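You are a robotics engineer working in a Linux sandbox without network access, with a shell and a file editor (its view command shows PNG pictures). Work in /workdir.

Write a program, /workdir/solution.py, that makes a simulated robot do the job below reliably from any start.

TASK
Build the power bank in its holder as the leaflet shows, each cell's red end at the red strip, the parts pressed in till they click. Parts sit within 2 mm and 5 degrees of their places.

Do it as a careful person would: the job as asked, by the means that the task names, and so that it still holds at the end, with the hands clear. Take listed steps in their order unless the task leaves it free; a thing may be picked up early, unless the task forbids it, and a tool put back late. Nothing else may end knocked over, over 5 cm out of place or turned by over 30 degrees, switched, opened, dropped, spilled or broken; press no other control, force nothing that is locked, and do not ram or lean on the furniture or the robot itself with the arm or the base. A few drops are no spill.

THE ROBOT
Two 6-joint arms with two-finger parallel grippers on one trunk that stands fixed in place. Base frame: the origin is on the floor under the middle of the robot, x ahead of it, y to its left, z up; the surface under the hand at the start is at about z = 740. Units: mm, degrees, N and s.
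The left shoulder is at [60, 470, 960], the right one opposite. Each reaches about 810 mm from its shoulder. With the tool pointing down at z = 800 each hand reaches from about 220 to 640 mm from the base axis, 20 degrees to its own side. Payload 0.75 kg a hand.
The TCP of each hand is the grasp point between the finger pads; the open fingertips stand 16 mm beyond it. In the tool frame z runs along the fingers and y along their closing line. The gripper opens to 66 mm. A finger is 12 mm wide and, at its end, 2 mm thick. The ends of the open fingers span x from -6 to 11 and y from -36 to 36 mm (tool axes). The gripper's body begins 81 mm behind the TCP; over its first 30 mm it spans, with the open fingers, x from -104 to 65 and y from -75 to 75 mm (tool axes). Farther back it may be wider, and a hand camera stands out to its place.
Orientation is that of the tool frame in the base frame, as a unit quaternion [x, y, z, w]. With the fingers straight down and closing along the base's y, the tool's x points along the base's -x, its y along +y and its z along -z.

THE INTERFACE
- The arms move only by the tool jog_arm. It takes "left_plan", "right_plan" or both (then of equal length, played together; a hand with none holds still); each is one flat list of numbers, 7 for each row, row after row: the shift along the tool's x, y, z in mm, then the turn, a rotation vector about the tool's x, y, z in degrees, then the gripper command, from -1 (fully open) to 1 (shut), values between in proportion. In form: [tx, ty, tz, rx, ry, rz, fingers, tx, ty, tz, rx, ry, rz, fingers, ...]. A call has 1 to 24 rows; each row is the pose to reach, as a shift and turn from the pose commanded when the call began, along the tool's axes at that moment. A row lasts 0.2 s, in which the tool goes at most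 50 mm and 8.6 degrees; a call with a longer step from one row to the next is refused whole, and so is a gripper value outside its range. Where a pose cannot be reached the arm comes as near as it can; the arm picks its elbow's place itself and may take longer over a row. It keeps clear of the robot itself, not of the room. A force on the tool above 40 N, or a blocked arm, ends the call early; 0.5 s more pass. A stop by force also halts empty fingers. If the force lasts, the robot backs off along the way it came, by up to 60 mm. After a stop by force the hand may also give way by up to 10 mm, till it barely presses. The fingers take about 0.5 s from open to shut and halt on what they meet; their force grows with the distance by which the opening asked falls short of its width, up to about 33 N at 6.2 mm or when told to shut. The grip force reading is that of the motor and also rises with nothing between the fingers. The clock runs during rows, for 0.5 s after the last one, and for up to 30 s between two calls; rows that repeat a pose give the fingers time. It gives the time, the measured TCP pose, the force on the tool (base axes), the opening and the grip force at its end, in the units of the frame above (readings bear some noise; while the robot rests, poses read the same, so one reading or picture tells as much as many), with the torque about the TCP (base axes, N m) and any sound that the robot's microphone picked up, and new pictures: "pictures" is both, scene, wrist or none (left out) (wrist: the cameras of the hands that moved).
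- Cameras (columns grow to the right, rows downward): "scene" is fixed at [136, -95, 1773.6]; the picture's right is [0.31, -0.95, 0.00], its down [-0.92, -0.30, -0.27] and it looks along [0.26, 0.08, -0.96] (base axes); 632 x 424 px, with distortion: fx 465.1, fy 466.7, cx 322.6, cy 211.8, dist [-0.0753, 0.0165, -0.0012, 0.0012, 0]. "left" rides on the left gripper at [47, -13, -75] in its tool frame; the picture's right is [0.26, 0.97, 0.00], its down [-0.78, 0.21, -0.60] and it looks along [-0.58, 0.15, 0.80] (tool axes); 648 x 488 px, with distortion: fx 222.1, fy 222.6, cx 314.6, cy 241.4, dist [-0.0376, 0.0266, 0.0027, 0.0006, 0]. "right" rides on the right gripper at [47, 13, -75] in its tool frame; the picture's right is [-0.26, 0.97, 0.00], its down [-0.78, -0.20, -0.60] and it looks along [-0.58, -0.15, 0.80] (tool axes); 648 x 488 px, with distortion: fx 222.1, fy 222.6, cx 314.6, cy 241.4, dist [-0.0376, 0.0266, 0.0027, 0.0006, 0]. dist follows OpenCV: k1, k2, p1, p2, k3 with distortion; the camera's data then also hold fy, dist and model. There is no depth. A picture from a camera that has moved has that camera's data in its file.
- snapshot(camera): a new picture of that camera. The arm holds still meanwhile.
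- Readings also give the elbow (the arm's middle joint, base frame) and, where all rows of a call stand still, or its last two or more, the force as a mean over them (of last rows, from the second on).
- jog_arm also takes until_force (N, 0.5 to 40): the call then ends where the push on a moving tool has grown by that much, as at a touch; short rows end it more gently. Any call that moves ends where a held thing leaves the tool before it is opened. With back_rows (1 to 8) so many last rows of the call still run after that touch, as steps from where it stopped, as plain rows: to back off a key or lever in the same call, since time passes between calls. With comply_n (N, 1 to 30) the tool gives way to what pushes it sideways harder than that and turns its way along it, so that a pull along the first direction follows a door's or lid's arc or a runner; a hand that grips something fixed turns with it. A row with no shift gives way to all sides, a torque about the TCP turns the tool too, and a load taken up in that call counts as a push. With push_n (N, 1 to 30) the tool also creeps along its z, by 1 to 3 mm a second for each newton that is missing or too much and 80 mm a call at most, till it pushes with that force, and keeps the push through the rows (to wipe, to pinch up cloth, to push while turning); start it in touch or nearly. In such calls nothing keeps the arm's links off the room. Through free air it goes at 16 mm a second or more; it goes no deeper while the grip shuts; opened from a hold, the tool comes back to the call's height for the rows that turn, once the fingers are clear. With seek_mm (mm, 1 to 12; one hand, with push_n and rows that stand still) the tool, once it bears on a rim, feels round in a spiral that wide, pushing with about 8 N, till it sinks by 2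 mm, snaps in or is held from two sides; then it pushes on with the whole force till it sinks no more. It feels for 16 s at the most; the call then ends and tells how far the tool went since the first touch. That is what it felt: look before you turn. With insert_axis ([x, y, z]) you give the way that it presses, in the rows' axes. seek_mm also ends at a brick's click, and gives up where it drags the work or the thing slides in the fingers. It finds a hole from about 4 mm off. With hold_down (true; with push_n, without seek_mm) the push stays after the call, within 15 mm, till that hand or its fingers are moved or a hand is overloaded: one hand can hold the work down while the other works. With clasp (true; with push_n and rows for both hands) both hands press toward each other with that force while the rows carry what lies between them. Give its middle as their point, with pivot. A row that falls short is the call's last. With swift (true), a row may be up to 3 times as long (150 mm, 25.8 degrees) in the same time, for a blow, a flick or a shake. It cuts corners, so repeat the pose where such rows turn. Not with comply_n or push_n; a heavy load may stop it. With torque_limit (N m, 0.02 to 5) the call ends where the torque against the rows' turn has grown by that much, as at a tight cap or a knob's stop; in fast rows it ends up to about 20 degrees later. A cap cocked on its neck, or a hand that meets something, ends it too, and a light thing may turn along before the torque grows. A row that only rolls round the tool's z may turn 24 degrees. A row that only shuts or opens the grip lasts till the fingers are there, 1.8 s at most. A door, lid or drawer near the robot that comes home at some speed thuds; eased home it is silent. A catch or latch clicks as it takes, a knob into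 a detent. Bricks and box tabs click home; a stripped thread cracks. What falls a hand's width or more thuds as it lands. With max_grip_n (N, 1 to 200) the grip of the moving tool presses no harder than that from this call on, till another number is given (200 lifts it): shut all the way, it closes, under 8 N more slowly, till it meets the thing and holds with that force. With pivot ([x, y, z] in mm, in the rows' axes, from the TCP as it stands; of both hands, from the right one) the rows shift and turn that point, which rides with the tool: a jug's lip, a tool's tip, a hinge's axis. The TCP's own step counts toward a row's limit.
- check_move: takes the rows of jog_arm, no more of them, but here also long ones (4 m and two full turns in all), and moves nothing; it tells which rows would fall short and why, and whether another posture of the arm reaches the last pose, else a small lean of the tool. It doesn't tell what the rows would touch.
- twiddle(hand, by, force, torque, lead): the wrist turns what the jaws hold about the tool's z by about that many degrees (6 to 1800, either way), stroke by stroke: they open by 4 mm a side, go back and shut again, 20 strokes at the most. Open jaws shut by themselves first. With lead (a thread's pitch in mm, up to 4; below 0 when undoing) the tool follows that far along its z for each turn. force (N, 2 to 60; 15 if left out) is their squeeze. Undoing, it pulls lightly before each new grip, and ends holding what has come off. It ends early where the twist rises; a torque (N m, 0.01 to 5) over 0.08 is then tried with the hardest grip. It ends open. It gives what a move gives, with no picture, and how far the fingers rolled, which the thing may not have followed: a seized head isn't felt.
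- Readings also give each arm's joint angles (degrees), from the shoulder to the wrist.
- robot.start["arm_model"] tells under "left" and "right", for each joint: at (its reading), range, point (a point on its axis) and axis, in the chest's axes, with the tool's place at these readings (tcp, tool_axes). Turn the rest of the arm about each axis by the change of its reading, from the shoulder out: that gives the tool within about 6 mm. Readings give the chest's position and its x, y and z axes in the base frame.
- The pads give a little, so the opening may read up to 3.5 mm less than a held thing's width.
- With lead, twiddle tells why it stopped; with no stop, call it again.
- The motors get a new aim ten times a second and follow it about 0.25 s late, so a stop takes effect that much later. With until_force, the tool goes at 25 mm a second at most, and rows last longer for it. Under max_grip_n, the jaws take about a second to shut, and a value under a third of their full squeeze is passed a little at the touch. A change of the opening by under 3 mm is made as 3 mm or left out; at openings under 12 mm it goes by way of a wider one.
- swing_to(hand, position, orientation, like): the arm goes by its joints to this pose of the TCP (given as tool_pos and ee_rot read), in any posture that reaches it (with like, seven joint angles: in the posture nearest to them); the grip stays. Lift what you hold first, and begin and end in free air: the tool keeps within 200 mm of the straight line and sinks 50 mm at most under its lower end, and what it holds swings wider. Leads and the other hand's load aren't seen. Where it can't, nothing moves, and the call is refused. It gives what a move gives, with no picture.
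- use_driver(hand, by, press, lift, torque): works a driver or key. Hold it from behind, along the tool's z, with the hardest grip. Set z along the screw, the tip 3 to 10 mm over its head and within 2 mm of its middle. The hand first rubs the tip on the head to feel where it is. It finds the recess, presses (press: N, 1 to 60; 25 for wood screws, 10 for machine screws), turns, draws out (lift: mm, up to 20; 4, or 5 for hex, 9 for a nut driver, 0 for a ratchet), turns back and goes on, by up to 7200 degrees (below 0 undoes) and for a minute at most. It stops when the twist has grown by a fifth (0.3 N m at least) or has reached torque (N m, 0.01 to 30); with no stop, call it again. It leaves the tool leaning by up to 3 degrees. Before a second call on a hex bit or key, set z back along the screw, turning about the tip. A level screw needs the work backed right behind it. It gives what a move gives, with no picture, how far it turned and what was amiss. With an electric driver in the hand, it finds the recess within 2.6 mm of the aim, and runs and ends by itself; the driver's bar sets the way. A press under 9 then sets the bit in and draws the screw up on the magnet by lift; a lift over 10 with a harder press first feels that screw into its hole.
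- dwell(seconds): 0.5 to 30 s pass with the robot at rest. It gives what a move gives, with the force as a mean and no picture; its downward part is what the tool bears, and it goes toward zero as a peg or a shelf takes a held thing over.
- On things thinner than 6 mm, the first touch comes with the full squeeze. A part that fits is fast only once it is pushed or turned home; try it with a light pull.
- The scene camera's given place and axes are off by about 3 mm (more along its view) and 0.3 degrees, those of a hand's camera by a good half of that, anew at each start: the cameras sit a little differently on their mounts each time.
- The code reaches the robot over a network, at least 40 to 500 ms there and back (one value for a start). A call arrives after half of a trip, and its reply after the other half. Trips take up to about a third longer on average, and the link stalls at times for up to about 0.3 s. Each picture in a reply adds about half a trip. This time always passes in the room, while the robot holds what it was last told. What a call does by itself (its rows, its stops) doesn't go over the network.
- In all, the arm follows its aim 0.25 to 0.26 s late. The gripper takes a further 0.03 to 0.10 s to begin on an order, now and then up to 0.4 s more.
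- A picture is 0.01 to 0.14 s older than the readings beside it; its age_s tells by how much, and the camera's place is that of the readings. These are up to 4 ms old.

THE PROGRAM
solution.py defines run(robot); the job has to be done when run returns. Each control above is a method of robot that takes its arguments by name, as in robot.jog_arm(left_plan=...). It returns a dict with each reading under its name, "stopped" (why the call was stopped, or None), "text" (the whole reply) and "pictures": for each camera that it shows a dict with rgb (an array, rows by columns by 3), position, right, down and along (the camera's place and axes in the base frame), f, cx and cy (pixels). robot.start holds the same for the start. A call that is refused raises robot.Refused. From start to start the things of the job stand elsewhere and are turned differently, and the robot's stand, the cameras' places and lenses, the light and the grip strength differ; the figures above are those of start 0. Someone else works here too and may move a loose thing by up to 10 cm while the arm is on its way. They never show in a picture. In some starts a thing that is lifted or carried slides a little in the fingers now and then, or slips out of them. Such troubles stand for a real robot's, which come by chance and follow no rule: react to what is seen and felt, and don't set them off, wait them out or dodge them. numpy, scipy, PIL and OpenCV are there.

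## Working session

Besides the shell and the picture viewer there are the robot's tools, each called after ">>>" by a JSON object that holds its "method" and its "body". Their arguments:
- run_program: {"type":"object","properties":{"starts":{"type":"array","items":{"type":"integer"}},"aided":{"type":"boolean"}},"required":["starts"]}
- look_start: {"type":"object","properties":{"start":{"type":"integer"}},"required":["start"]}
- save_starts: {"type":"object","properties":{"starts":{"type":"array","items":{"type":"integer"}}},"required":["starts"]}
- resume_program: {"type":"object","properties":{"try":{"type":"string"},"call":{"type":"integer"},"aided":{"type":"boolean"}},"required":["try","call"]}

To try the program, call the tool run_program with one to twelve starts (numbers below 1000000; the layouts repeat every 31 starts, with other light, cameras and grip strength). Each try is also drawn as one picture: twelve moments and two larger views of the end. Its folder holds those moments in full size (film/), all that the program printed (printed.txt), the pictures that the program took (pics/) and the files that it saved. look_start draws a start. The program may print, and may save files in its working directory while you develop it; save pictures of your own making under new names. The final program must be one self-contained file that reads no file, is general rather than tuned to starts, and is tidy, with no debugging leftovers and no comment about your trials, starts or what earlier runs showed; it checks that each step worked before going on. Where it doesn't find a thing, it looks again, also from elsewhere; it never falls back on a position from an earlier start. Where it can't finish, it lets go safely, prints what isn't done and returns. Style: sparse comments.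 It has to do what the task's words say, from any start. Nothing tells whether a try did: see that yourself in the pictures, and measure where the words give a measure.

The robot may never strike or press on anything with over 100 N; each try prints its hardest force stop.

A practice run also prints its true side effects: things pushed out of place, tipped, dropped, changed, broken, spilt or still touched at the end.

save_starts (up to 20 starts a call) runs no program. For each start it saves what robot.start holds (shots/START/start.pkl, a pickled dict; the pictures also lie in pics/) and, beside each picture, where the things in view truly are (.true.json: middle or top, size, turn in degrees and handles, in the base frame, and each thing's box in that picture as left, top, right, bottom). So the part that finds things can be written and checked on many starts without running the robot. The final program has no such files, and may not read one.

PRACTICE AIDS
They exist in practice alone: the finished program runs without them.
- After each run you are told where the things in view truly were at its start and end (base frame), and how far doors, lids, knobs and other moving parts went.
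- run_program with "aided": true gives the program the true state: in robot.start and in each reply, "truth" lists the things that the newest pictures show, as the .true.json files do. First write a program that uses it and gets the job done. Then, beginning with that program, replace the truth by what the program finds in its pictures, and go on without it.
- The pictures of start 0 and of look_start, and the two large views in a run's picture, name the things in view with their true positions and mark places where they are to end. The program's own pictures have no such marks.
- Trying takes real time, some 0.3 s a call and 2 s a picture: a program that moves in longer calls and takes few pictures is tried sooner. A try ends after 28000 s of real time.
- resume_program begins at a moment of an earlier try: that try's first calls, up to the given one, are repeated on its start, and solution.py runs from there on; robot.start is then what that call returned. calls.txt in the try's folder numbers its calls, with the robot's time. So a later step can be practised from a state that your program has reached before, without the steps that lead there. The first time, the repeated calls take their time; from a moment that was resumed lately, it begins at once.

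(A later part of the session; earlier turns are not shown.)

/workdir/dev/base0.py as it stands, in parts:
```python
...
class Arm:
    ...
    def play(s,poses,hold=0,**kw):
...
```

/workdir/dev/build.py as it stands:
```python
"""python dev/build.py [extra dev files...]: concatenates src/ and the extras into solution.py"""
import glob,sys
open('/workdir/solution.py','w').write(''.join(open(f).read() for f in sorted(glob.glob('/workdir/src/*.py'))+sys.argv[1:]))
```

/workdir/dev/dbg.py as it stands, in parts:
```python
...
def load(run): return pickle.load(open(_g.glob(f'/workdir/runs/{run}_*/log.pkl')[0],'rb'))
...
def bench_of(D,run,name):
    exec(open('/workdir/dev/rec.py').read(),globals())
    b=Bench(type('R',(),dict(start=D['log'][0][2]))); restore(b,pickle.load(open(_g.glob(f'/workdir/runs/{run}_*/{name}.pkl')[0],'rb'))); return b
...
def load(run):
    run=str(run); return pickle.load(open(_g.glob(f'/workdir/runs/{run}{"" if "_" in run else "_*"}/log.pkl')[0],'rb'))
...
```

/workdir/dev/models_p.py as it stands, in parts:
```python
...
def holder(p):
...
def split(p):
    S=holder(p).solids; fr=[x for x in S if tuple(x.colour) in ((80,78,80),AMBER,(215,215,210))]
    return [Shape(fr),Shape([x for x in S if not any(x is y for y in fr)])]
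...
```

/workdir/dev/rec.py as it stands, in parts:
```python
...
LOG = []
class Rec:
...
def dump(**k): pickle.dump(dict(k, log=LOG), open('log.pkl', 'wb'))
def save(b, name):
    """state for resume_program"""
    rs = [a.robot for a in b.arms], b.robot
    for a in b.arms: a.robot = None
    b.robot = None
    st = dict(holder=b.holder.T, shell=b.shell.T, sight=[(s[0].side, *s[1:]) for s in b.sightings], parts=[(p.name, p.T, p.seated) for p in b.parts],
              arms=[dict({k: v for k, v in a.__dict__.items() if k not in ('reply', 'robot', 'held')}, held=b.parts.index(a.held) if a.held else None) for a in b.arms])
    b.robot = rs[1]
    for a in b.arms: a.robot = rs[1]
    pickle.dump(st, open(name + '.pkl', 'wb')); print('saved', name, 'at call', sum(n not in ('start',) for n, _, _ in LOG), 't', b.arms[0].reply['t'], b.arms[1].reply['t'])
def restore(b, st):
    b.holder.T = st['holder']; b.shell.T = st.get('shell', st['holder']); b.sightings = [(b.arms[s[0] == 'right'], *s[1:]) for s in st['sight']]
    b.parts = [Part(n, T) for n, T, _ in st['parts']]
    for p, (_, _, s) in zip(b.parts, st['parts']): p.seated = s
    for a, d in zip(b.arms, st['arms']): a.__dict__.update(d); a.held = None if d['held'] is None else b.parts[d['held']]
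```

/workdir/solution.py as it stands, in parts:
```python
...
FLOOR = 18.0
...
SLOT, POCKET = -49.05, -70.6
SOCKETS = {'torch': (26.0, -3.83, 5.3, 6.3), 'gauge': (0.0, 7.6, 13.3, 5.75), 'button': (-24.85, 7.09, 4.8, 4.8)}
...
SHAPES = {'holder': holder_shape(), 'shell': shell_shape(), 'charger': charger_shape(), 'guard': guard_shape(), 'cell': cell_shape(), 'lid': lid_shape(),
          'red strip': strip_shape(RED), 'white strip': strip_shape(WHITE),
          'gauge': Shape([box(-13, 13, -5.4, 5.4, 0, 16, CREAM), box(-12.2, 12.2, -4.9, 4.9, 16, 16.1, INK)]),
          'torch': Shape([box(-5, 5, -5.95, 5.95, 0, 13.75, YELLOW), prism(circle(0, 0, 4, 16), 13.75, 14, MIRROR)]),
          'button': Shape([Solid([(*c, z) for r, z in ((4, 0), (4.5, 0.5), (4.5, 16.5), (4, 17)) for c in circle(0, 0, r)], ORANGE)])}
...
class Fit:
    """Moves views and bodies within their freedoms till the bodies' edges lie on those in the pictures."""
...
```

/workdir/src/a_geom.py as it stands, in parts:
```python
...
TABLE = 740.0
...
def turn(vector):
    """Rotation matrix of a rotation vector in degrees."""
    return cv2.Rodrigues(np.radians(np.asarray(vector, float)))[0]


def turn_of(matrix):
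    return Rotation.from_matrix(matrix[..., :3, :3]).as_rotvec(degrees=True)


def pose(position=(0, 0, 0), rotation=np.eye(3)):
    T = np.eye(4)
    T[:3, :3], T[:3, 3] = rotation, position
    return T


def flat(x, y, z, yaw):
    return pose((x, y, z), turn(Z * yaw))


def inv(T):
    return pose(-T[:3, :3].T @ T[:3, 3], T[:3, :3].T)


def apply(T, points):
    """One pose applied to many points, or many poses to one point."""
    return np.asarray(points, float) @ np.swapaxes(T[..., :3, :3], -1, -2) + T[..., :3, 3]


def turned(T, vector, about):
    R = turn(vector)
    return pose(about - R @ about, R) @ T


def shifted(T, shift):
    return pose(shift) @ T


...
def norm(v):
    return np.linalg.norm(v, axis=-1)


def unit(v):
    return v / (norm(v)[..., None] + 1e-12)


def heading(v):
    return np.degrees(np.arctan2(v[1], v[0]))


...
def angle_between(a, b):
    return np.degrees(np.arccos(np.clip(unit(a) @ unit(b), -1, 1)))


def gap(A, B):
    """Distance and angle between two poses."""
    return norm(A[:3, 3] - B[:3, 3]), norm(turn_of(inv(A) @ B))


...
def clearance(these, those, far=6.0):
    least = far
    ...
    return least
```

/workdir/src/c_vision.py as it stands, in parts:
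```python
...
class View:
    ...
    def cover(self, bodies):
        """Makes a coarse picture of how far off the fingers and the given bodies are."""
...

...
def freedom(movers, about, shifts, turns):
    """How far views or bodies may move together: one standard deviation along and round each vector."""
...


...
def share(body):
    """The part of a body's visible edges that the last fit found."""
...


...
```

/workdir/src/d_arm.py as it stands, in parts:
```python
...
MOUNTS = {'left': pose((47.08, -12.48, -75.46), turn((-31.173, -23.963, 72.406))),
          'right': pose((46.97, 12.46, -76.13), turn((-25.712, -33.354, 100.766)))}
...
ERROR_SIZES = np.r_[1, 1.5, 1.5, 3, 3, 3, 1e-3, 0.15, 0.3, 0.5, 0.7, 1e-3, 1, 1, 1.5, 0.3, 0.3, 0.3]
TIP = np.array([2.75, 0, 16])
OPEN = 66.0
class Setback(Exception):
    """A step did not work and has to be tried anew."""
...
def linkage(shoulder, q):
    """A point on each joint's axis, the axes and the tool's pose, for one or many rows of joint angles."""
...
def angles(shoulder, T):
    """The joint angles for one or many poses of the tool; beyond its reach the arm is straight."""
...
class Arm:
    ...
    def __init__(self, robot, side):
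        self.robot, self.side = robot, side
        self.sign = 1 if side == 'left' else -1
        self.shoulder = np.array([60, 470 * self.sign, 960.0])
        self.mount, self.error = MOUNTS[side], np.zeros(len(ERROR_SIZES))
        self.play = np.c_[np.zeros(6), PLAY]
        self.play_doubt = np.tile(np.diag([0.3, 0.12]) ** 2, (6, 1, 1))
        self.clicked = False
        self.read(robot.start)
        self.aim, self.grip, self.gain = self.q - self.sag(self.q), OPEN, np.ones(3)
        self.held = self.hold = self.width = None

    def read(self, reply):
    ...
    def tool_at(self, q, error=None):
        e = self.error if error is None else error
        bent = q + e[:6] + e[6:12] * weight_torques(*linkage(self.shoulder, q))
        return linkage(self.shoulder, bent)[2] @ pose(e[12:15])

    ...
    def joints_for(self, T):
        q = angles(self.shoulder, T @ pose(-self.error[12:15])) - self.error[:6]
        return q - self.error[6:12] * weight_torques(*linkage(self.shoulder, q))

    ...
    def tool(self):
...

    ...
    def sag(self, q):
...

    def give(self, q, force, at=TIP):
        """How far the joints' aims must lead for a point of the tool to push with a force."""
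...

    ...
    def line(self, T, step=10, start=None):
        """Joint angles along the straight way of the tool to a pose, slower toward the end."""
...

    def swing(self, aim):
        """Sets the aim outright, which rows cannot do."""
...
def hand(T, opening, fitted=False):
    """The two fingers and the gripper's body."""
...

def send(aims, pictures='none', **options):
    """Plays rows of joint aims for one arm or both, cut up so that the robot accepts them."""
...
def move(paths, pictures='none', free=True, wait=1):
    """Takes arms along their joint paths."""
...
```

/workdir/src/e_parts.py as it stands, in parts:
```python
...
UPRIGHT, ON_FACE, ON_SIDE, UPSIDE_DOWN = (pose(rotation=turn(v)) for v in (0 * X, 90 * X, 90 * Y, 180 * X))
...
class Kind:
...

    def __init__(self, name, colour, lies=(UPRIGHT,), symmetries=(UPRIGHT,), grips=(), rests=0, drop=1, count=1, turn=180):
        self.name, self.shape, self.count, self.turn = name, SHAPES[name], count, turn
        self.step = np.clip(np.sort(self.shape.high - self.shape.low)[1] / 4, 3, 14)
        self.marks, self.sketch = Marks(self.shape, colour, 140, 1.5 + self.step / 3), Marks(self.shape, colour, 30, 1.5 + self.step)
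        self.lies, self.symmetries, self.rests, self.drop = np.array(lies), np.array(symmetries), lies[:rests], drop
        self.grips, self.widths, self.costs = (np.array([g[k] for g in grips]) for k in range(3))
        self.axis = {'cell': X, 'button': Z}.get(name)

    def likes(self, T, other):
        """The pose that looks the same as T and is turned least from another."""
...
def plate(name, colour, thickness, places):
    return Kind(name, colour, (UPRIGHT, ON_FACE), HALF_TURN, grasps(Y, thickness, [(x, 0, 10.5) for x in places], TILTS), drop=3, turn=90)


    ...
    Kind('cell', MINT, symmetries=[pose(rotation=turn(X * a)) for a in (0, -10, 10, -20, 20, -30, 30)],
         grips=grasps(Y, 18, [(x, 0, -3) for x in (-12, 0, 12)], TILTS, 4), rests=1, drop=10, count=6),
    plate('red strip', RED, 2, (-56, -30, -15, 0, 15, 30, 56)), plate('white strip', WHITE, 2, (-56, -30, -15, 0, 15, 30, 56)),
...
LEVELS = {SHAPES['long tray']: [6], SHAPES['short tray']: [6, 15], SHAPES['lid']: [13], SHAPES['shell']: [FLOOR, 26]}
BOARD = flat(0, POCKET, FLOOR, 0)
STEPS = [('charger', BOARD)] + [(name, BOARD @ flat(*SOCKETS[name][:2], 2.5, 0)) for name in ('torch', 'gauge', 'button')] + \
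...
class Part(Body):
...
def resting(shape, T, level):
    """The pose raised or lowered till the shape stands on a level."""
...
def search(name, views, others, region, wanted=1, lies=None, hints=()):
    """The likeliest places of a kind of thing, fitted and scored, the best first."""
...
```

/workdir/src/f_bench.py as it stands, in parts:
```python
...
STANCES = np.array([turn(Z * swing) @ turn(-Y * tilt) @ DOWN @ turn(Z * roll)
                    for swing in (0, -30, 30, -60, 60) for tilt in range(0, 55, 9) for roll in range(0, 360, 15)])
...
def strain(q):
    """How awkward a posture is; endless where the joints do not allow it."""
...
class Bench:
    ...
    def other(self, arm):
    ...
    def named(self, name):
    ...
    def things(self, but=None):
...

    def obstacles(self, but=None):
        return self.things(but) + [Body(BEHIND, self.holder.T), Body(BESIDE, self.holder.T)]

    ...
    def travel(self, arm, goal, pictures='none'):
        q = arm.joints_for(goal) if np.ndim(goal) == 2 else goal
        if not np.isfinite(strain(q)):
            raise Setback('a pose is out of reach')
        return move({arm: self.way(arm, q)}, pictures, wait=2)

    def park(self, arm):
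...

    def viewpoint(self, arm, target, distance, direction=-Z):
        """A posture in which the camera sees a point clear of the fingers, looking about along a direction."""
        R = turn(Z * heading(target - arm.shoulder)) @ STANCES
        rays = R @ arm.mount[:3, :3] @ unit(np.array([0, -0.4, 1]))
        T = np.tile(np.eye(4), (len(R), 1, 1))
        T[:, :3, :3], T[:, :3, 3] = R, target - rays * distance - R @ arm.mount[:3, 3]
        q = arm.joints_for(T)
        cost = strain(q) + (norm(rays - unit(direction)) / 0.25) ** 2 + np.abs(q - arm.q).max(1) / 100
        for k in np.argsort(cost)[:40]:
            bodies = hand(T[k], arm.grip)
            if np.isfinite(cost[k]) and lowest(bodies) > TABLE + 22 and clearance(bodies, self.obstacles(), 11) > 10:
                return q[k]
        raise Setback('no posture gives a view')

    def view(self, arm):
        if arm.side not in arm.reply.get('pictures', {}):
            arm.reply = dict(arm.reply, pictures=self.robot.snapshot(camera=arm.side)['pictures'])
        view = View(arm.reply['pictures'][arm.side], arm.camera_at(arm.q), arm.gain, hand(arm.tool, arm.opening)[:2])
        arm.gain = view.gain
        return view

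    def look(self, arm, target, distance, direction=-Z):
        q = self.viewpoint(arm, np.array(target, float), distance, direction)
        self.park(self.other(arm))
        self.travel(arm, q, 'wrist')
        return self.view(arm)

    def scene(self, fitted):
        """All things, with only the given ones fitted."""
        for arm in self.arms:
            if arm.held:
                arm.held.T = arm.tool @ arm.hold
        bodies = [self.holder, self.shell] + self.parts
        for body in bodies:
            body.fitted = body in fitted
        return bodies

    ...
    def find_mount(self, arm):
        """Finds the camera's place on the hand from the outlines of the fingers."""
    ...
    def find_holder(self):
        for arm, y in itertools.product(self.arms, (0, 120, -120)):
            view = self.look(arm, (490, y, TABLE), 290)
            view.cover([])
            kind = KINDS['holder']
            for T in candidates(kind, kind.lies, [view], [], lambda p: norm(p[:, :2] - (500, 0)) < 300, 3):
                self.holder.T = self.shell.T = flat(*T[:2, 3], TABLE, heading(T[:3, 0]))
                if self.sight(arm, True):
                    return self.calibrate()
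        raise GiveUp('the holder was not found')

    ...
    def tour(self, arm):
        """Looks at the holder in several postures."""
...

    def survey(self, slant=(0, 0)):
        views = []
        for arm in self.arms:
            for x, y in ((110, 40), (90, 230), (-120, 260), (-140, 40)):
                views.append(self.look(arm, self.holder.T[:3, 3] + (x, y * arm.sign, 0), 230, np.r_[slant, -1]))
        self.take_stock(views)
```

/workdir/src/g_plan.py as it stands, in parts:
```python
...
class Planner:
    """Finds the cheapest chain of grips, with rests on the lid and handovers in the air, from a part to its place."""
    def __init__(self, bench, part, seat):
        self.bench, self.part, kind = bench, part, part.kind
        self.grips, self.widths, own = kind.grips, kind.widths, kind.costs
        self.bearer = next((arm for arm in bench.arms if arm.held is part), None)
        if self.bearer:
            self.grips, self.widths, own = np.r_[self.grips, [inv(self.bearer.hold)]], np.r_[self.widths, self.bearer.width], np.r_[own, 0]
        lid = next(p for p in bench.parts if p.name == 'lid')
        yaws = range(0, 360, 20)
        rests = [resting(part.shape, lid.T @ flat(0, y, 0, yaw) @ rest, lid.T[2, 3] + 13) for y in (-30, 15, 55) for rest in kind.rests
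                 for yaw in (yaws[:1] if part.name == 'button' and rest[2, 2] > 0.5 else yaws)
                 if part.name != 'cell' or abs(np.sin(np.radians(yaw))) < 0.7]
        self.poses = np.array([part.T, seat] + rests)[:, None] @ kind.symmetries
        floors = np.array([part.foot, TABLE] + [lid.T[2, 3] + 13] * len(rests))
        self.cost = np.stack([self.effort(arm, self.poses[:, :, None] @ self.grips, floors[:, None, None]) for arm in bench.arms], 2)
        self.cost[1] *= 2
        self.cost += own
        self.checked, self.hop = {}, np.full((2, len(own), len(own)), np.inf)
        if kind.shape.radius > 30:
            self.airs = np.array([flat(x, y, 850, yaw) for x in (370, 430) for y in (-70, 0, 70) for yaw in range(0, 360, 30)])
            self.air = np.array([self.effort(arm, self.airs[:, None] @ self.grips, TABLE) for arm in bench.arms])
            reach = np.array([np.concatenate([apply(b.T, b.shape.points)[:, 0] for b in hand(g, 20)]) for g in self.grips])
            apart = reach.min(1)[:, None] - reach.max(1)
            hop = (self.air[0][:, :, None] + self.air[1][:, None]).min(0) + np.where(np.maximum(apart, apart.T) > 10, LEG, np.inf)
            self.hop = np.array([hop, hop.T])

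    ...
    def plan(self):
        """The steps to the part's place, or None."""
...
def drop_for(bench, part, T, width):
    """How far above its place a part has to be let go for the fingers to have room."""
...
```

View /workdir/start0/pics/000_scene.png

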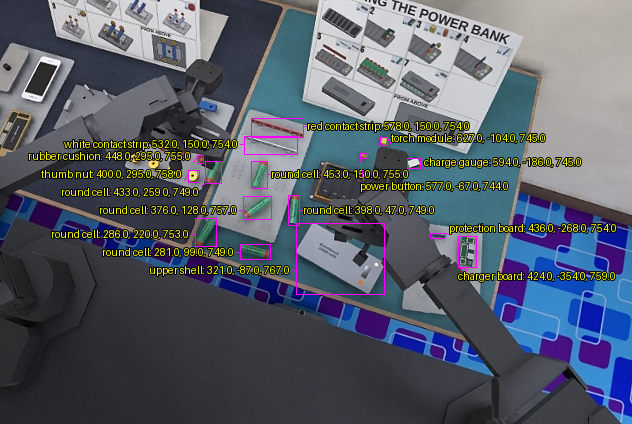

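```bash
cd /workdir && git init -q . 2>/dev/null; printf 'runs\nshots\nstart*\n__pycache__\n*.png\n' > .gitignore; git add -A src dev .gitignore >/dev/null; git -c user.name=a -c user.email=a@b commit -qm wip; python - <<'E'
import re
def sub(f,a,b,n=1):
    s=open(f).read(); assert a in s,(f,a); open(f,'w').write(s.replace(a,b,n))
d='src/d_arm.py'
sub(d,"        self.mount, self.error = MOUNTS[side], np.zeros(len(ERROR_SIZES))\n","        self.mount, self.error = MOUNTS[side], np.zeros(len(ERROR_SIZES))\n        self.local = np.eye(4)  # what a close look adds to the calibration, good till the arm travels on\n")
sub(d,"return linkage(self.shoulder, bent)[2] @ pose(e[12:15])","return self.local @ linkage(self.shoulder, bent)[2] @ pose(e[12:15])")
sub(d,"q = angles(self.shoulder, T @ pose(-self.error[12:15]))","q = angles(self.shoulder, inv(self.local) @ T @ pose(-self.error[12:15]))")
f='src/f_bench.py'
sub(f,"""        return move({arm: self.way(arm, q)}, pictures, wait=2)
""","""        if norm(arm.tool_at(q)[:3, 3] - arm.tool[:3, 3]) > 90:
            arm.local = np.eye(4)
        return move({arm: self.way(arm, q)}, pictures, wait=2)
""")
g='src/g_plan.py'
sub(g,"lid = next(p for p in bench.parts if p.name == 'lid')","lid = bench.named('lid')")
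e='src/e_parts.py'
sub(e,"grips=(), rests=0, drop=1, count=1, turn=180):\n        self.name, self.shape, self.count, self.turn = name, SHAPES[name], count, turn",
 "grips=(), rests=0, drop=1, entry=1.7, count=1, turn=180):\n        self.name, self.shape, self.entry, self.count, self.turn = name, SHAPES[name], entry, count, turn")
sub(e,"TILTS), drop=3, turn=90)","TILTS), drop=3, entry=9, turn=90)")
sub(e,"rests=1, drop=10, count=6)","rests=1, drop=10, entry=16, count=6)")
sub(e,"BOARD = flat(0, POCKET, FLOOR, 0)","BOARD = flat(0, POCKET, FLOOR + 0.5, 0)")
E
cat > src/h_hands.py <<'E'


# ---------------------------------------------------------------- taking and leaving parts

def hover(arm, T, height):
    """Joint angles above a pose, drawn in toward the shoulder where the arm would be too straight."""
    inward = unit((arm.shoulder - T[:3, 3]) * (1, 1, 0))
    q = arm.joints_for(np.array([shifted(T, Z * height + inward * d) for d in range(0, 60, 3)]))
    return q[(strain(q) + np.arange(len(q)) * 0.5).argmin()]


def glide(arm, T, pictures='none', step=5, free=True):
    return move({arm: arm.line(T, step)}, pictures, free)


def rise(arm, height, pictures='none'):
    """Straight up out of the work, then on to a height."""
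    path = np.vstack([arm.line(shifted(arm.tool, Z * min(height, 18)), 5), hover(arm, arm.tool, height)])
    return move({arm: path}, pictures, free=False)


def settle_at(arm, T, within=0.6, tries=3):
    for _ in range(tries):
        if norm(arm.tip - apply(T, TIP)) > within:
            move({arm: arm.joints_for(T)})


def squeeze(arm, grip, pictures='none'):
    arm.grip = grip
    return send({arm: [arm.aim] * 3}, pictures)


def let_go(arm, room=8):
    part = arm.held
    part.T, arm.held = arm.tool @ arm.hold, None
    squeeze(arm, arm.width + room)


def in_hand(arm, loose):
    axes = arm.tool[:3, :3].T
    return freedom([arm.held], arm.tip, axes * [[1.5 * loose], [0.2], [1.5 * loose]], axes * [[0.7], [3 * loose], [0.7]])


def check_grip(arm):
    if not arm.width - 4 < arm.opening < arm.width + 2.5 or arm.opening < 0.4:
        raise Setback(f'the {arm.held.name} is not in the fingers as it should be')


def find_hold(bench, arm, loose=1.0):
    """Fits the held part in the hand's picture."""
    check_grip(arm)
    view, part = bench.view(arm), arm.held
    for size, reaches in ((loose, (10, 5, 3)), (3, (30, 10, 5, 3))):
        Fit([(view, bench.scene([part]))], [in_hand(arm, size)], reaches)
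        if share(part) > 0.35:
            arm.hold = inv(arm.tool) @ part.T
            return
    raise Setback(f'the {part.name} is not seen in the fingers')


def take_bearing(bench, arm, marks, size=1.0):
    """Fits the given things and the held part in the hand's picture, and corrects the arm's pose by them."""
    view, held = bench.view(arm), [arm.held] if arm.held else []
    camera, places = view.T, [b.T for b in marks]
    freedoms = [freedom([view] + view.fingers + held, arm.tip, size, size / 3)] + [in_hand(arm, 0.4) for _ in held] + \
               [freedom([b], b.middle, 0.5 if b is bench.holder else 0.25, (0, 0, 0.3)) for b in marks[1:]]
    Fit([(view, bench.scene(marks + held))], freedoms, (20, 8, 3) if size > 2 else (9, 5, 3))
    anchor = places[0] @ inv(marks[0].T)
    for body, T in zip(marks, places):
        body.T = T
    if sum(b.support for b in marks) < max(100, 0.25 * sum(b.seen for b in marks)):
        return False
    if held and share(arm.held) > 0.3:
        arm.hold = inv(view.T @ inv(camera) @ arm.tool) @ arm.held.T
    arm.local = anchor @ view.T @ inv(camera) @ arm.local
    return True


def pick(bench, part, step, giver=None):
    arm, views = step.arm, []
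    part.T = part.kind.likes(giver.tool @ giver.hold if giver else part.T, step.T)
    others = bench.things(part) + (hand(giver.tool, giver.opening) if giver else [])
    back = -(part.T @ step.grip)[:3, 2]
    arm.grip = min(step.width + 24, OPEN)
    bench.travel(arm, hover(arm, shifted(part.T @ step.grip, back * 35), 0 if giver else 15), 'wrist')
    for size, height in ((4, 15), (1.5, 5)):
        views.append(bench.view(arm))
        views[-1].cover(others)
        refine(part, views, others, size, (20, 8, 3) if size > 2 else (10, 5, 3))
        if part.score < 0.5:
            raise Setback(f'the {part.name} is not where it was')
        arm.grip = step.width + 9
        glide(arm, shifted(part.T @ step.grip, (back if giver else Z) * height), 'wrist' if size > 2 else 'none')
    goal = part.T @ step.grip
    settle_at(arm, shifted(goal, (back if giver else Z) * 5), 1.2, 1)
    glide(arm, goal, step=3)
    settle_at(arm, goal, 0.9, 2)
    off = inv(arm.tool) @ goal
    off = shifted(turned(np.eye(4), Y * turn_of(off), TIP), (apply(off, TIP) - TIP) * (1, 0, 1))
    arm.held, arm.hold, arm.width = part, off @ inv(step.grip), step.width
    squeeze(arm, 0)
    check_grip(arm)
    if giver:
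        let_go(giver, 14)
        glide(giver, giver.tool @ pose(-Z * 45), step=10, free=False)
        bench.park(giver)
    rise(arm, 5 if giver else 35, 'wrist')
    find_hold(bench, arm)


def hand_over(bench, part, step):
    bench.travel(step.arm, step.T @ inv(step.arm.hold))
    check_grip(step.arm)
    pick(bench, part, step.taker, step.arm)


def rest(bench, part, step):
    """Puts the held part down on the lid, to take it anew."""
    arm = step.arm
    bench.travel(arm, hover(arm, step.T @ inv(arm.hold), 15), 'wrist')
    check_grip(arm)
    take_bearing(bench, arm, [bench.named('lid')], 3)
    glide(arm, shifted(step.T, Z * 4) @ inv(arm.hold))
    glide(arm, shifted(step.T, -Z * 0.8) @ inv(arm.hold), step=2, free=False)
    let_go(arm, 10)
    part.T = resting(part.shape, part.T, apply(step.T, part.shape.points)[:, 2].min())
    rise(arm, 35)


def feel_in(arm, force):
    """Pushes the held part down, feeling round for its place."""
    down = -linkage(arm.shoulder, arm.aim)[2][2, :3]
    try:
        send({arm: [arm.aim] * 3}, push_n=force, seek_mm=4, insert_axis=down.tolist())
    except Setback:
        pass


def bear_down(arm, T, force):
    """Lowers the tips to a pose and loads them there with a downward force, till something clicks."""
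    glide(arm, T, step=2, free=False)
    q = arm.joints_for(T)
    lead = arm.give(q, -Z * force)
    start, end = arm.aim, q - arm.sag(q) + lead + np.clip(lead / 0.3, -1, 1) * arm.play[:, 1]
    try:
        for a, b in ((0, 0.4), (0.4, 0.7), (0.7, 1), (1, 1.3)):
            if not arm.clicked:
                send({arm: start + np.outer(np.linspace(a, b, 5)[1:], end - start)})
    except Setback:
        pass


def press(bench, arm, part, place):
    """Presses a part home that lies in its place."""
    top = apply(place, (0, 0, part.shape.high[2])) if part.name != 'cell' else place[:3, 3] + Z * 8.1
    T = shifted(arm.tool, top - arm.tip)
    T = shifted(T, Z * 5 * abs(T[2, 0]))
    arm.grip = 8 if part.name == 'cell' else 0
    glide(arm, shifted(T, Z * 8), 'wrist')
    take_bearing(bench, arm, bench.landmarks())
    glide(arm, shifted(T, Z * 3), step=2)
    settle_at(arm, shifted(T, Z * 3))
    bear_down(arm, T, 28)
    rise(arm, 20)


def seat(bench, part, step):
    arm, entry = step.arm, part.kind.entry
    marks = bench.landmarks(part)
    bench.travel(arm, hover(arm, step.T @ inv(arm.hold), entry + 22), 'wrist')
    find_hold(bench, arm)
    if not take_bearing(bench, arm, marks, 3):
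        raise Setback('the shell is not seen')
    place = part.kind.likes(step.T, arm.tool @ arm.hold)
    glide(arm, shifted(place, Z * (entry + 8)) @ inv(arm.hold), 'wrist')
    for _ in range(4):
        take_bearing(bench, arm, marks)
        goal = shifted(place, Z * (entry + 2)) @ inv(arm.hold)
        if norm((arm.tip - apply(goal, TIP)) * (1, 1, 0.3)) < 0.5:
            break
        glide(arm, goal, step=3)
        settle_at(arm, goal, 0.4, 2)
        arm.reply = arm.reply
    check_grip(arm)
    arm.clicked = False
    drop = drop_for(bench, part, place @ inv(arm.hold), arm.width)
    if drop == 0:
        feel_in(arm, 25)
    else:
        glide(arm, shifted(place, Z * (drop or part.kind.drop)) @ inv(arm.hold), step=2, free=False)
    let_go(arm, 4)
    part.T = place
    rise(arm, 20)
    arm.swing(arm.aim)
    if not arm.clicked:
        press(bench, arm, part, place)
    part.seated = arm.clicked
    rise(arm, 30)
E
cat > src/j_job.py <<'E'


# ---------------------------------------------------------------- the job

def put_in(bench, part, place):
    for _ in range(8):
        steps = Planner(bench, part, bench.shell.T @ place).plan()
        if steps is None:
            raise Setback(f'no way to take the {part.name} to its place')
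        step = steps[0]
        bench.park(bench.other(step.arm))
        {'pick': pick, 'rest': rest, 'pass': hand_over, 'seat': seat}[step.what](bench, part, step)
        if step.what == 'seat':
            return
E
python - <<'E'
def sub(f,a,b,n=1):
    s=open(f).read(); assert a in s,(f,a); open(f,'w').write(s.replace(a,b,n))
f='/workdir/src/f_bench.py'
sub(f,"    def obstacles(self","""    def landmarks(self, part=None):
        \"\"\"The things to steer by at the holder, first the one that takes a part.\"\"\"
        marks = [self.shell, self.holder] + [p for p in self.parts if p.seated]
        return sorted(marks, key=lambda b: not (part and part.name in SOCKETS and b.shape is SHAPES['charger']))

    def obstacles(self""")
sub(f,"""    def survey(self""","""    def examine(self, part):
        \"\"\"Looks closely at a part, from several sides where its top has to be told; false if it is not there.\"\"\"
        arm, kind, others = self.arms[part.middle[1] < 0], part.kind, self.things(part)
        outward = unit((part.middle - arm.shoulder) * (1, 1, 0))
        view = self.look(arm, part.middle, 105 + part.shape.radius, outward * 0.3 - Z)
        middle = part.middle
        found = search(part.name, [view], others, lambda p: norm((p - middle)[:, :2]) < 25 + part.shape.radius / 2, hints=[part.T])
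        if not found:
            return False
        part.T = found[0].T
        if part.name in ('torch', 'gauge'):
            ways = [Part(part.name, flat(0, 0, 0, heading(max(part.T[:2, :3].T, key=norm)) + yaw) @ lie) for lie in kind.lies for yaw in range(0, 360, 90)]
            ways = [w for k, w in enumerate(ways) if all(gap(kind.likes(v.T, w.T), w.T)[1] > 5 for v in ways[:k])]
            totals, faced = np.zeros(len(ways)), []
            for _ in range(5):
                level = part.foot
                for way in ways:
                    way.T = resting(way.shape, shifted(way.T, part.middle - way.middle), level)
                    refine(way, [view], others, 1.5, (8, 4, 3))
                totals += [way.score for way in ways]
                order = np.argsort(-totals)
                part.T = ways[order[0]].T
                if faced and totals[order[0]] - totals[order[1]] > 0.25:
                    break
                sides = [ways[k].T[:3, 2] * (1, 1, 0) for k in order] + [X, Y, -X, -Y]
                faced.append(next(unit(s) for s in sides if norm(s) > 0.5 and all(unit(s) @ f < 0.7 for f in faced[-3:])))
                view = self.look(arm, part.middle, 105, -faced[-1] - Z)
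                view.cover(others)
                refine(part, [view], others, 3, (16, 6, 3))
        return True

    def survey(self""")
E
cat > dev/trace.py <<'E'


NAMES={'red contact strip':'red strip','white contact strip':'white strip','protection board':'guard','round cell':'cell','charger board':'charger','charge gauge':'gauge','power button':'button','torch module':'torch','upper shell':'lid'}
BASE=[0]
def calls(): return BASE[0]+len(LOG)-1
def last_truth():
    for n,k,r in LOG[::-1]:
        if r.get('pictures') and 'truth' in r: return r['truth']
    return []
def tr(part):
    t=[x for x in last_truth() if NAMES.get(x['name'])==part.name]
    if not t: return ''
    x=min(t,key=lambda x:norm(part.middle-x['centre'])); return 'true %s t%d y%d'%(np.array(x['centre']).astype(int),x['tilt'],x['yaw'])
def ps(p): return '%s z%s h%.0f'%(p.middle.round(1),p.T[:3,2].round(2),heading(p.T[:3,0]))
VERB=[1]
def say(level,*a):
    if level<=VERB[0]: print(calls(),*a)
def traced(name,after,before=None):
    obj,_,attr=name.rpartition('.'); f=getattr(globals()[obj],attr) if obj else globals()[attr]
    def g(*a,**k):
        c=before(*a,**k) if before else None
        try: r=f(*a,**k)
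        except Setback as e:
            if not hasattr(e,'told'): e.told=1; say(0,'SETBACK in',name,str(e)[:200])
            raise
        after(r,c,*a,**k); return r
    setattr(globals()[obj],attr,g) if obj else globals().__setitem__(attr,g)
def tilt_of(T): return angle_between(T[:3,2],-Z)
traced('Planner.plan',lambda r,c,s:say(1,'PLAN',s.part.name,r and ' '.join('%s:%s/%.0f'%(x.what,x.arm.side[0],tilt_of(x.T@x.grip)) for x in r)))
traced('find_hold',lambda r,c,b,a,*_:say(2,' hold d',(apply(a.hold@inv(c),TIP)-TIP).round(1),turn_of(a.hold@inv(c)).round(1),'sh %.2f op %.1f'%(share(a.held),a.opening),tr(a.held)),lambda b,a,*_:a.hold)
def _tb(r,c,b,a,m,*_):
    s=''
    if a.held:
        T=a.tool@a.hold; P=min((b.shell.T@p for n,p in STEPS if n==a.held.name),key=lambda P:norm(P[:3,3]-T[:3,3])); P=a.held.kind.likes(P,T)
        s='rel %s %s sh %.2f %s'%((T[:3,3]-P[:3,3]).round(1),turn_of(T@inv(P)).round(1),share(a.held),tr(a.held))
    say(2,' bearing',r,(a.tip-c).round(1),'sh %.2f'%(sum(x.support for x in m)/(1+sum(x.seen for x in m))),s)
traced('take_bearing',_tb,lambda b,a,*_:a.tip)
traced('feel_in',lambda r,c,a,f:say(1,' feel',a.clicked,(a.tip-c).round(1),str(a.reply['stopped'])[:150]),lambda a,f:a.tip)
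traced('bear_down',lambda r,c,a,T,f:say(1,' bear',a.clicked,(a.tip-apply(T,TIP)).round(1),a.reply[a.side+'_wrist_force'],a.reply['stopped']))
traced('Bench.examine',lambda r,c,b,p:say(1,'EXAMINE',p.name,r,ps(p),tr(p)))
traced('pick',lambda r,c,b,p,*a:say(2,' picked'))
traced('check_grip',lambda *a:0)
_refine=refine
def refine(part,views,*a,**k):
    import sys
    T=part.T; m=part.middle; _refine(part,views,*a,**k)
    if sys._getframe(1).f_code.co_name=='pick': say(2,' refit',(part.middle-m).round(1),turn_of(part.T@inv(T)).round(0),'sc %.2f sh %.2f'%(part.score,share(part)),ps(part),tr(part))
def from_truth(b,things):
    red=[t for t in things if 'red con' in t['name']][0]['centre']
    d=b.holder.T[:3,3]-(485 if red[0]<610 else 535, round((red[1]-250)/50)*50+15,740); print('holder',b.holder.T[:3,3],d)
    for t in things:
        n=NAMES.get(t['name'])
        if not n: continue
        T=flat(0,0,0,t['yaw']+(90 if n in ('cell','charger','lid','gauge','torch') else 0))
        if n in('gauge','torch','button'): T=T@ON_FACE
        T[:3,3]=np.array(t['centre'])+d-T[:3,:3]@SHAPES[n].middle
        b.parts.append(Part(n,resting(SHAPES[n],T,max(740,t['foot_top_z'][0]))))
def opening(robot):
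    b=Bench(robot)
    for A in b.arms: A.swing(A.aim); b.park(A); b.find_mount(A)
    b.find_holder()
    for A in b.arms: b.tour(A)
    b.survey(); return b
def resumed(robot,path):
    b=Bench(robot); st=pickle.load(open('/workdir/runs/'+path+'.pkl','rb')); restore(b,st); BASE[0]=st['calls']; return b
E
python - <<'E'
s=open('/workdir/dev/rec.py').read()
s=s.replace("st = dict(holder=","st = dict(calls=calls(), holder=").replace("""print('saved', name, 'at call', sum(n not in ('start',) for n, _, _ in LOG), 't', b.arms[0].reply['t'], b.arms[1].reply['t'])""","print('saved', name, calls())")
open('/workdir/dev/rec.py','w').write(s)
E
cat > dev/r1.py <<'E'
def run(robot):
    robot=Rec(robot); VERB[0]=2
    try:
        t=time.time(); b=opening(robot); print('holder',b.holder.T[:3,3],len(b.sightings),'cpu %.0f'%time.process_time(),' | '.join('%s %.2f'%(p.name[:5],p.score) for p in b.parts))
        save(b,'a')
        for k,(name,place) in enumerate(STEPS[:1]):
            part=next(p for p in b.parts if p.name==name and not p.seated)
            b.examine(part); put_in(b,part,place); save(b,'s%d'%k)
    finally: dump()
E
python dev/build.py dev/rec.py dev/trace.py dev/r1.py; python -c "import solution"
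```

```text
bash: git: command not found
bash: git: command not found
```

>>> {"method": "run_program", "body": {"starts": [7,1], "aided": true}}

```text
start 7: the program crashed; ended at 119 s after 34 calls; force stops 0; side effects: none; picture: runs/020_start7/film.png
truly, at the start (base frame, mm): red contact strip middle [639.0, 203.0, 754.0], turned -91.0 degrees; white contact strip middle [593.0, 204.0, 754.0], turned -91.0 degrees; protection board middle [524.0, -246.0, 754.0], turned -108.0 degrees; round cell middle [322.0, 182.0, 749.0], turned -146.0 degrees; round cell middle [416.0, 207.0, 755.0], turned 89.0 degrees; round cell middle [416.0, 124.0, 755.0], turned 104.0 degrees; round cell middle [515.0, 259.0, 755.0], turned -91.0 degrees; round cell middle [514.0, 205.0, 755.0], turned -91.0 degrees; round cell middle [530.0, 100.0, 752.0], turned 130.0 degrees; charger board middle [473.0, -317.0, 759.0], turned -111.0 degrees; charge gauge middle [505.0, -202.0, 751.0], turned 168.0 degrees; power button middle [387.0, -320.0, 750.0], turned -144.0 degrees; torch module middle [332.0, 20.0, 745.0], turned -50.0 degrees; upper shell middle [420.0, -23.0, 767.0], turned -81.0 degrees; parts board middle [445.0, -258.0, 747.0], turned -108.0 degrees; lower shell middle [535.0, -35.0, 762.0], turned -90.0 degrees
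truly, at the end (base frame, mm): red contact strip middle [639.0, 203.0, 754.0], turned -91.0 degrees; white contact strip middle [593.0, 204.0, 754.0], turned -91.0 degrees; protection board middle [524.0, -246.0, 754.0], turned -108.0 degrees; round cell middle [322.0, 182.0, 749.0], turned -146.0 degrees; round cell middle [416.0, 207.0, 755.0], turned 89.0 degrees; round cell middle [416.0, 124.0, 755.0], turned 104.0 degrees; round cell middle [515.0, 259.0, 755.0], turned -91.0 degrees; round cell middle [514.0, 205.0, 755.0], turned -91.0 degrees; round cell middle [530.0, 100.0, 752.0], turned 130.0 degrees; charger board middle [473.0, -317.0, 759.0], turned -111.0 degrees; charge gauge middle [505.0, -202.0, 751.0], turned 168.0 degrees; power button middle [387.0, -320.0, 750.0], turned -144.0 degrees; torch module middle [332.0, 20.0, 745.0], turned -50.0 degrees; upper shell middle [420.0, -23.0, 767.0], turned -81.0 degrees; lower shell middle [535.0, -35.0, 762.0], turned -90.0 degrees; parts board middle [445.0, -258.0, 747.0], turned -108.0 degrees
holder [541.18 -36.17 740.  ] 13 cpu 50 long  0.91 | short 1.04 | lid 1.13 | charg 0.81 | cell 1.21 | cell 1.20 | cell 1.17 | cell 1.16 | cell 0.96 | cell 0.92 | red s 0.88 | white 0.85 | guard 0.75 | torch 1.23 | butto 1.15 | gauge 0.86
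saved a 34
Traceback (most recent call last):
  File "solution.py", line 1670, in run
    b.examine(part); put_in(b,part,place); save(b,'s%d'%k)
    ~~~~~~~~~^^^^^^
  File "solution.py", line 1619, in g
    try: r=f(*a,**k)
           ~^^^^^^^^
  File "solution.py", line 1203, in examine
    arm, kind, others = self.arms[part.middle[1] < 0], part.kind, self.things(part)
                        ~~~~~~~~~^^^^^^^^^^^^^^^^^^^^
TypeError: list indices must be integers or slices, not numpy.bool

start 1: the program crashed; ended at 115 s after 34 calls; force stops 0; side effects: none; picture: runs/020_start1/film.png
truly, at the start (base frame, mm): red contact strip middle [629.0, 192.0, 754.0], turned -88.0 degrees; white contact strip middle [584.0, 190.0, 754.0], turned -89.0 degrees; protection board middle [549.0, -252.0, 754.0], turned -93.0 degrees; round cell middle [322.0, 288.0, 749.0], turned 17.0 degrees; round cell middle [406.0, 186.0, 755.0], turned 92.0 degrees; round cell middle [326.0, 115.0, 749.0], turned -14.0 degrees; round cell middle [570.0, 248.0, 755.0], turned 165.0 degrees; round cell middle [504.0, 189.0, 755.0], turned -88.0 degrees; round cell middle [530.0, 132.0, 757.0], turned 66.0 degrees; charger board middle [518.0, -333.0, 759.0], turned -97.0 degrees; charge gauge middle [393.0, -233.0, 751.0], turned -158.0 degrees; power button middle [671.0, -176.0, 744.0], turned -121.0 degrees; torch module middle [338.0, -197.0, 745.0], turned 87.0 degrees; upper shell middle [415.0, -78.0, 767.0], turned -81.0 degrees; parts board middle [511.0, 189.0, 746.0], turned -88.0 degrees; thumb nut middle [450.0, 345.0, 758.0], turned -90.0 degrees
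truly, at the end (base frame, mm): red contact strip middle [629.0, 192.0, 754.0], turned -88.0 degrees; white contact strip middle [584.0, 190.0, 754.0], turned -89.0 degrees; protection board middle [549.0, -252.0, 754.0], turned -93.0 degrees; round cell middle [322.0, 288.0, 749.0], turned 17.0 degrees; round cell middle [406.0, 186.0, 755.0], turned 92.0 degrees; round cell middle [326.0, 115.0, 749.0], turned -14.0 degrees; round cell middle [570.0, 248.0, 755.0], turned 165.0 degrees; round cell middle [504.0, 189.0, 755.0], turned -88.0 degrees; round cell middle [530.0, 132.0, 757.0], turned 66.0 degrees; charger board middle [518.0, -333.0, 759.0], turned -97.0 degrees; charge gauge middle [393.0, -233.0, 751.0], turned -158.0 degrees; power button middle [671.0, -176.0, 744.0], turned -121.0 degrees; torch module middle [338.0, -197.0, 745.0], turned 87.0 degrees; upper shell middle [415.0, -78.0, 767.0], turned -81.0 degrees; lower shell middle [535.0, -35.0, 762.0], turned -90.0 degrees; thumb nut middle [450.0, 495.0, 758.0], turned -90.0 degrees
holder [538.66 -28.09 740.  ] 13 cpu 46 long  1.02 | short 1.06 | lid 1.15 | charg 0.64 | cell 1.22 | cell 1.15 | cell 1.05 | cell 0.96 | cell 0.93 | cell 0.92 | red s 0.89 | white 0.89 | guard 0.71 | torch 1.24 | butto 1.28 | gauge 0.92
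saved a 34
Traceback (most recent call last):
  File "solution.py", line 1670, in run
    b.examine(part); put_in(b,part,place); save(b,'s%d'%k)
    ~~~~~~~~~^^^^^^
  File "solution.py", line 1619, in g
    try: r=f(*a,**k)
           ~^^^^^^^^
  File "solution.py", line 1203, in examine
    arm, kind, others = self.arms[part.middle[1] < 0], part.kind, self.things(part)
                        ~~~~~~~~~^^^^^^^^^^^^^^^^^^^^
TypeError: list indices must be integers or slices, not numpy.bool
```

```bash
cd /workdir && sed -i 's/self.arms\[part.middle\[1\] < 0\]/self.arms[int(part.middle[1] < 0)]/' src/f_bench.py && cat > dev/r2.py <<'E'
def run(robot):
    robot=Rec(robot); VERB[0]=CFG.get('v',2)
    try:
        b=resumed(robot,CFG['st'])
        for k in CFG['steps']:
            name,place=STEPS[k]
            part=min((p for p in b.parts if p.name==name and not p.seated),key=lambda p:norm(p.middle-b.holder.middle))
            if not any(a.held for a in b.arms): b.examine(part)
            put_in(b,part,place); print('DONE',name,part.seated); save(b,'s%d'%k)
    finally: dump()
E
cat > mk <<'E'
#!/bin/bash
# mk runner "cfg dict"
cd /workdir; echo "CFG=dict($2)" > /tmp/cfg.py; python dev/build.py dev/rec.py dev/trace.py /tmp/cfg.py dev/$1.py; python -c "import solution"
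E
chmod +x mk; ./mk r2 "st='020_start7/a',steps=[0,1]"
```

```text
(no output)
```

>>> {"method": "resume_program", "body": {"try": "020_start7", "call": 34, "aided": true}}

```text
start 7: the program crashed; ended at 192 s after 34 calls; force stops 0; side effects: none; picture: runs/021_start7/film.png
truly, at the start (base frame, mm): red contact strip middle [639.0, 203.0, 754.0], turned -91.0 degrees; white contact strip middle [593.0, 204.0, 754.0], turned -91.0 degrees; protection board middle [524.0, -246.0, 754.0], turned -108.0 degrees; round cell middle [322.0, 182.0, 749.0], turned -146.0 degrees; round cell middle [416.0, 207.0, 755.0], turned 89.0 degrees; round cell middle [416.0, 124.0, 755.0], turned 104.0 degrees; round cell middle [515.0, 259.0, 755.0], turned -91.0 degrees; round cell middle [514.0, 205.0, 755.0], turned -91.0 degrees; round cell middle [530.0, 100.0, 752.0], turned 130.0 degrees; charger board middle [473.0, -317.0, 759.0], turned -111.0 degrees; charge gauge middle [505.0, -202.0, 751.0], turned 168.0 degrees; power button middle [387.0, -320.0, 750.0], turned -144.0 degrees; torch module middle [332.0, 20.0, 745.0], turned -50.0 degrees; upper shell middle [420.0, -23.0, 767.0], turned -81.0 degrees; parts board middle [445.0, -258.0, 747.0], turned -108.0 degrees; lower shell middle [535.0, -35.0, 762.0], turned -90.0 degrees
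truly, at the end (base frame, mm): red contact strip middle [639.0, 203.0, 754.0], turned -91.0 degrees; white contact strip middle [593.0, 204.0, 754.0], turned -91.0 degrees; protection board middle [523.0, -247.0, 754.0], turned -107.0 degrees; round cell middle [322.0, 182.0, 749.0], turned -146.0 degrees; round cell middle [416.0, 207.0, 755.0], turned 89.0 degrees; round cell middle [416.0, 124.0, 755.0], turned 104.0 degrees; round cell middle [515.0, 259.0, 755.0], turned -91.0 degrees; round cell middle [514.0, 205.0, 755.0], turned -91.0 degrees; round cell middle [530.0, 100.0, 752.0], turned 130.0 degrees; charger board middle [535.0, -106.0, 762.0], turned -90.0 degrees; charge gauge middle [503.0, -203.0, 751.0], turned 170.0 degrees; power button middle [387.0, -320.0, 751.0], turned 86.0 degrees; torch module middle [332.0, 20.0, 745.0], turned -50.0 degrees; upper shell middle [420.0, -23.0, 767.0], turned -81.0 degrees; lower shell middle [535.0, -35.0, 762.0], turned -90.0 degrees; parts board middle [420.0, -23.0, 756.0], turned -79.0 degrees
35 EXAMINE charger True [ 478.4 -317.9  758.7] z[ 0.   -0.02  1.  ] h-21 true [ 473 -317  759] t0 y-111
35 PLAN charger pick:r/9 seat:r/8
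38  refit [ 0.4  0.4 -0. ] [-0. -0. -0.] sc 0.97 sh 0.84 [ 478.8 -317.5  758.7] z[-0.01 -0.02  1.  ] h-21 true [ 473 -317  759] t0 y-111
39  refit [ 0.  -0.1 -0.5] [-0.  0. -0.] sc 0.97 sh 0.80 [ 478.9 -317.6  758.2] z[-0.01 -0.02  1.  ] h-21 true [ 473 -317  759] t0 y-111
46  hold d [-0.  -0.1 -0.3] [ 0.2 -0.  -0.2] sh 0.76 op 33.8 true [ 472 -317  794] t0 y-111
46  picked
46 PLAN charger seat:r/8
47  hold d [ 0.1  0.  -0.5] [ 0.  -0.1 -0. ] sh 0.73 op 33.8 true [ 534 -106  788] t1 y-90
47  bearing True [-0.6 -0.2 -0. ] sh 0.81 rel [-1.6  0.2 25.6] [-0.2 -0.4 -0.3] sh 0.73 true [ 534 -106  788] t1 y-90
48  bearing True [ 0.   0.2 -0.3] sh 0.91 rel [ 1.4 -0.2 10.2] [-0.5 -0.4  0.1] sh 0.75 true [ 537 -106  773] t0 y-90
52  bearing True [0.1 0.6 0.2] sh 0.91 rel [-0.4 -0.7  2. ] [-1.1  0.4  0.1] sh 0.71 true [ 535 -107  764] t0 y-90
56  bearing True [ 0.4 -0.1  0.1] sh 0.93 rel [-0.5 -0.9  1.1] [-0.8  0.3 -0.2] sh 0.74 true [ 534 -107  764] t1 y-90
60  bearing True [-0.1 -0.1  0.3] sh 0.94 rel [-1.1 -0.   3.4] [-0.2  0.1 -0. ] sh 0.72 true [ 534 -106  766] t2 y-90
64  feel True [-1.   1.1 -6. ] stopped in row 3 (right hand): it sank and bears again, or is held from two sides; the commanded pose is now the measured one
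DONE charger True
saved s0 68
68 SETBACK in Bench.examine no posture gives a view
Traceback (most recent call last):
  File "solution.py", line 1671, in run
    if not any(a.held for a in b.arms): b.examine(part)
                                        ~~~~~~~~~^^^^^^
  File "solution.py", line 1619, in g
    try: r=f(*a,**k)
           ~^^^^^^^^
  File "solution.py", line 1205, in examine
    view = self.look(arm, part.middle, 105 + part.shape.radius, outward * 0.3 - Z)
  File "solution.py", line 1086, in look
    q = self.viewpoint(arm, np.array(target, float), distance, direction)
  File "solution.py", line 1076, in viewpoint
    raise Setback('no posture gives a view')
<run_path>.Setback: no posture gives a view
```

```bash
cd /workdir && cat > dev/ed.py <<'E'
def sub(f,a,b,n=1):
    f='/workdir/'+f if not f.startswith('/') else f
    s=open(f).read(); assert a in s,(f,a[:60]); open(f,'w').write(s.replace(a,b,n))
def between(f,a,b,new):
    """replaces from marker a up to (not including) marker b; b=None is the end of file"""
    f='/workdir/'+f
    s=open(f).read(); i=s.index(a); j=len(s) if b is None else s.index(b,i+1); open(f,'w').write(s[:i]+new+s[j:])
A,B,C,D,E,F,G,H,I,J=['src/'+n+'.py' for n in 'a_geom b_models c_vision d_arm e_parts f_bench g_plan h_hands i_lid j_job'.split()]
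E
cat > e <<'E'
#!/bin/bash
(cat /workdir/dev/ed.py; cat) | python -
E
chmod +x e; ./e <<'EOF'
between(F,"    def viewpoint(","    def view(",'''    def viewpoint(self, arm, target, distance, direction):
        """The cost and the posture at which the camera sees a point clear of the fingers, looking about along a direction."""
        R = np.tile(turn(Z * heading(target - arm.shoulder)) @ STANCES, (3, 1, 1))
        rays, farther = R @ arm.mount[:3, :3] @ unit(np.array([0, -0.4, 1])), np.repeat([0, 20, 45], len(STANCES))
        T = np.tile(np.eye(4), (len(R), 1, 1))
        T[:, :3, :3], T[:, :3, 3] = R, target - rays * (distance + farther)[:, None] - R @ arm.mount[:3, 3]
        q, around = arm.joints_for(T), self.obstacles()
        cost = strain(q) + (norm(rays - unit(direction)) / 0.25) ** 2 + np.abs(q - arm.q).max(1) / 100 + farther / 20
        cost[(T[:, 2] @ np.c_[np.vstack([apply(b.T, b.shape.points) for b in hand(np.eye(4), arm.grip)]), np.ones(104)].T).min(1) < TABLE + 22] = np.inf
        for k in np.argsort(cost)[:200]:
            if np.isfinite(cost[k]) and clearance(hand(T[k], arm.grip), around, 11) > 10:
                return cost[k], q[k]
        return np.inf, None

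'''.replace("(T[:, 2] @ np.c_[np.vstack([apply(b.T, b.shape.points) for b in hand(np.eye(4), arm.grip)]), np.ones(104)].T).min(1) < TABLE + 22","(T[:, 2, :3] @ outline.T).min(1) + T[:, 2, 3] < TABLE + 22").replace("        cost[(T","        outline = np.vstack([apply(b.T, b.shape.points) for b in hand(np.eye(4), arm.grip)])\n        cost[(T"))
between(F,"    def look(","    def scene(",'''    def look(self, target, distance, direction=-Z, arms=None):
        """A view of a point, taken by the arm that does it best."""
        options = [(*self.viewpoint(arm, np.array(target, float), distance, direction), arm) for arm in arms or self.arms]
        _, q, arm = min(options, key=lambda option: option[0] + 2 * (option[2].q[1] < 0))
        if q is None:
            raise Setback('no posture gives a view')
        self.park(self.other(arm))
        self.travel(arm, q, 'wrist')
        return self.view(arm)

''')
sub(F,"self.look(arm, (490, y, TABLE), 290)","self.look((490, y, TABLE), 290, arms=[arm])")
sub(F,"self.look(arm, self.holder.T[:3, 3] + (x, y * arm.sign, 0), 230, np.r_[slant, -1])","self.look(self.holder.T[:3, 3] + (x, y * arm.sign, 0), 230, np.r_[slant, -1], [arm])")
sub(F,"""        arm, kind, others = self.arms[int(part.middle[1] < 0)], part.kind, self.things(part)
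        outward = unit((part.middle - arm.shoulder) * (1, 1, 0))
        view = self.look(arm, part.middle, 105 + part.shape.radius, outward * 0.3 - Z)
        middle = part.middle
""","""        kind, others, middle = part.kind, self.things(part), part.middle
        view = self.look(middle, 105 + part.shape.radius)
""")
sub(F,"self.look(arm, part.middle, 105, -faced[-1] - Z)","self.look(part.middle, 105, -faced[-1] - Z)")
sub(H,"""    for _ in range(4):
        take_bearing""","""    for _ in range(2):
        take_bearing""")
sub(H,"(1, 1, 0.3)) < 0.5:","(1, 1, 0.3)) < 0.8:")
sub(H,"""        settle_at(arm, goal, 0.4, 2)
        arm.reply = arm.reply
""","""        settle_at(arm, goal, 0.7, 2)
""")
sub('dev/trace.py',"_refine=refine","traced('Bench.look',lambda r,c,b,t,*a,**k:say(2,' look',unit(t-r.T[:3,3]).round(2),'%.0f'%norm(t-r.T[:3,3])))\n_refine=refine")
sub('dev/trace.py',"    if sys._getframe(1)","    if sys._getframe(1).f_code.co_name=='examine' and VERB[0]>2: print('   way',part.T[:3,2].round(1),part.T[:3,0].round(1),'%.2f %.2f'%(part.score,share(part)))\n    if sys._getframe(1)")
EOF
./mk r2 "st='021_start7/s0',steps=[1],v=3"
```

```text
(no output)
```

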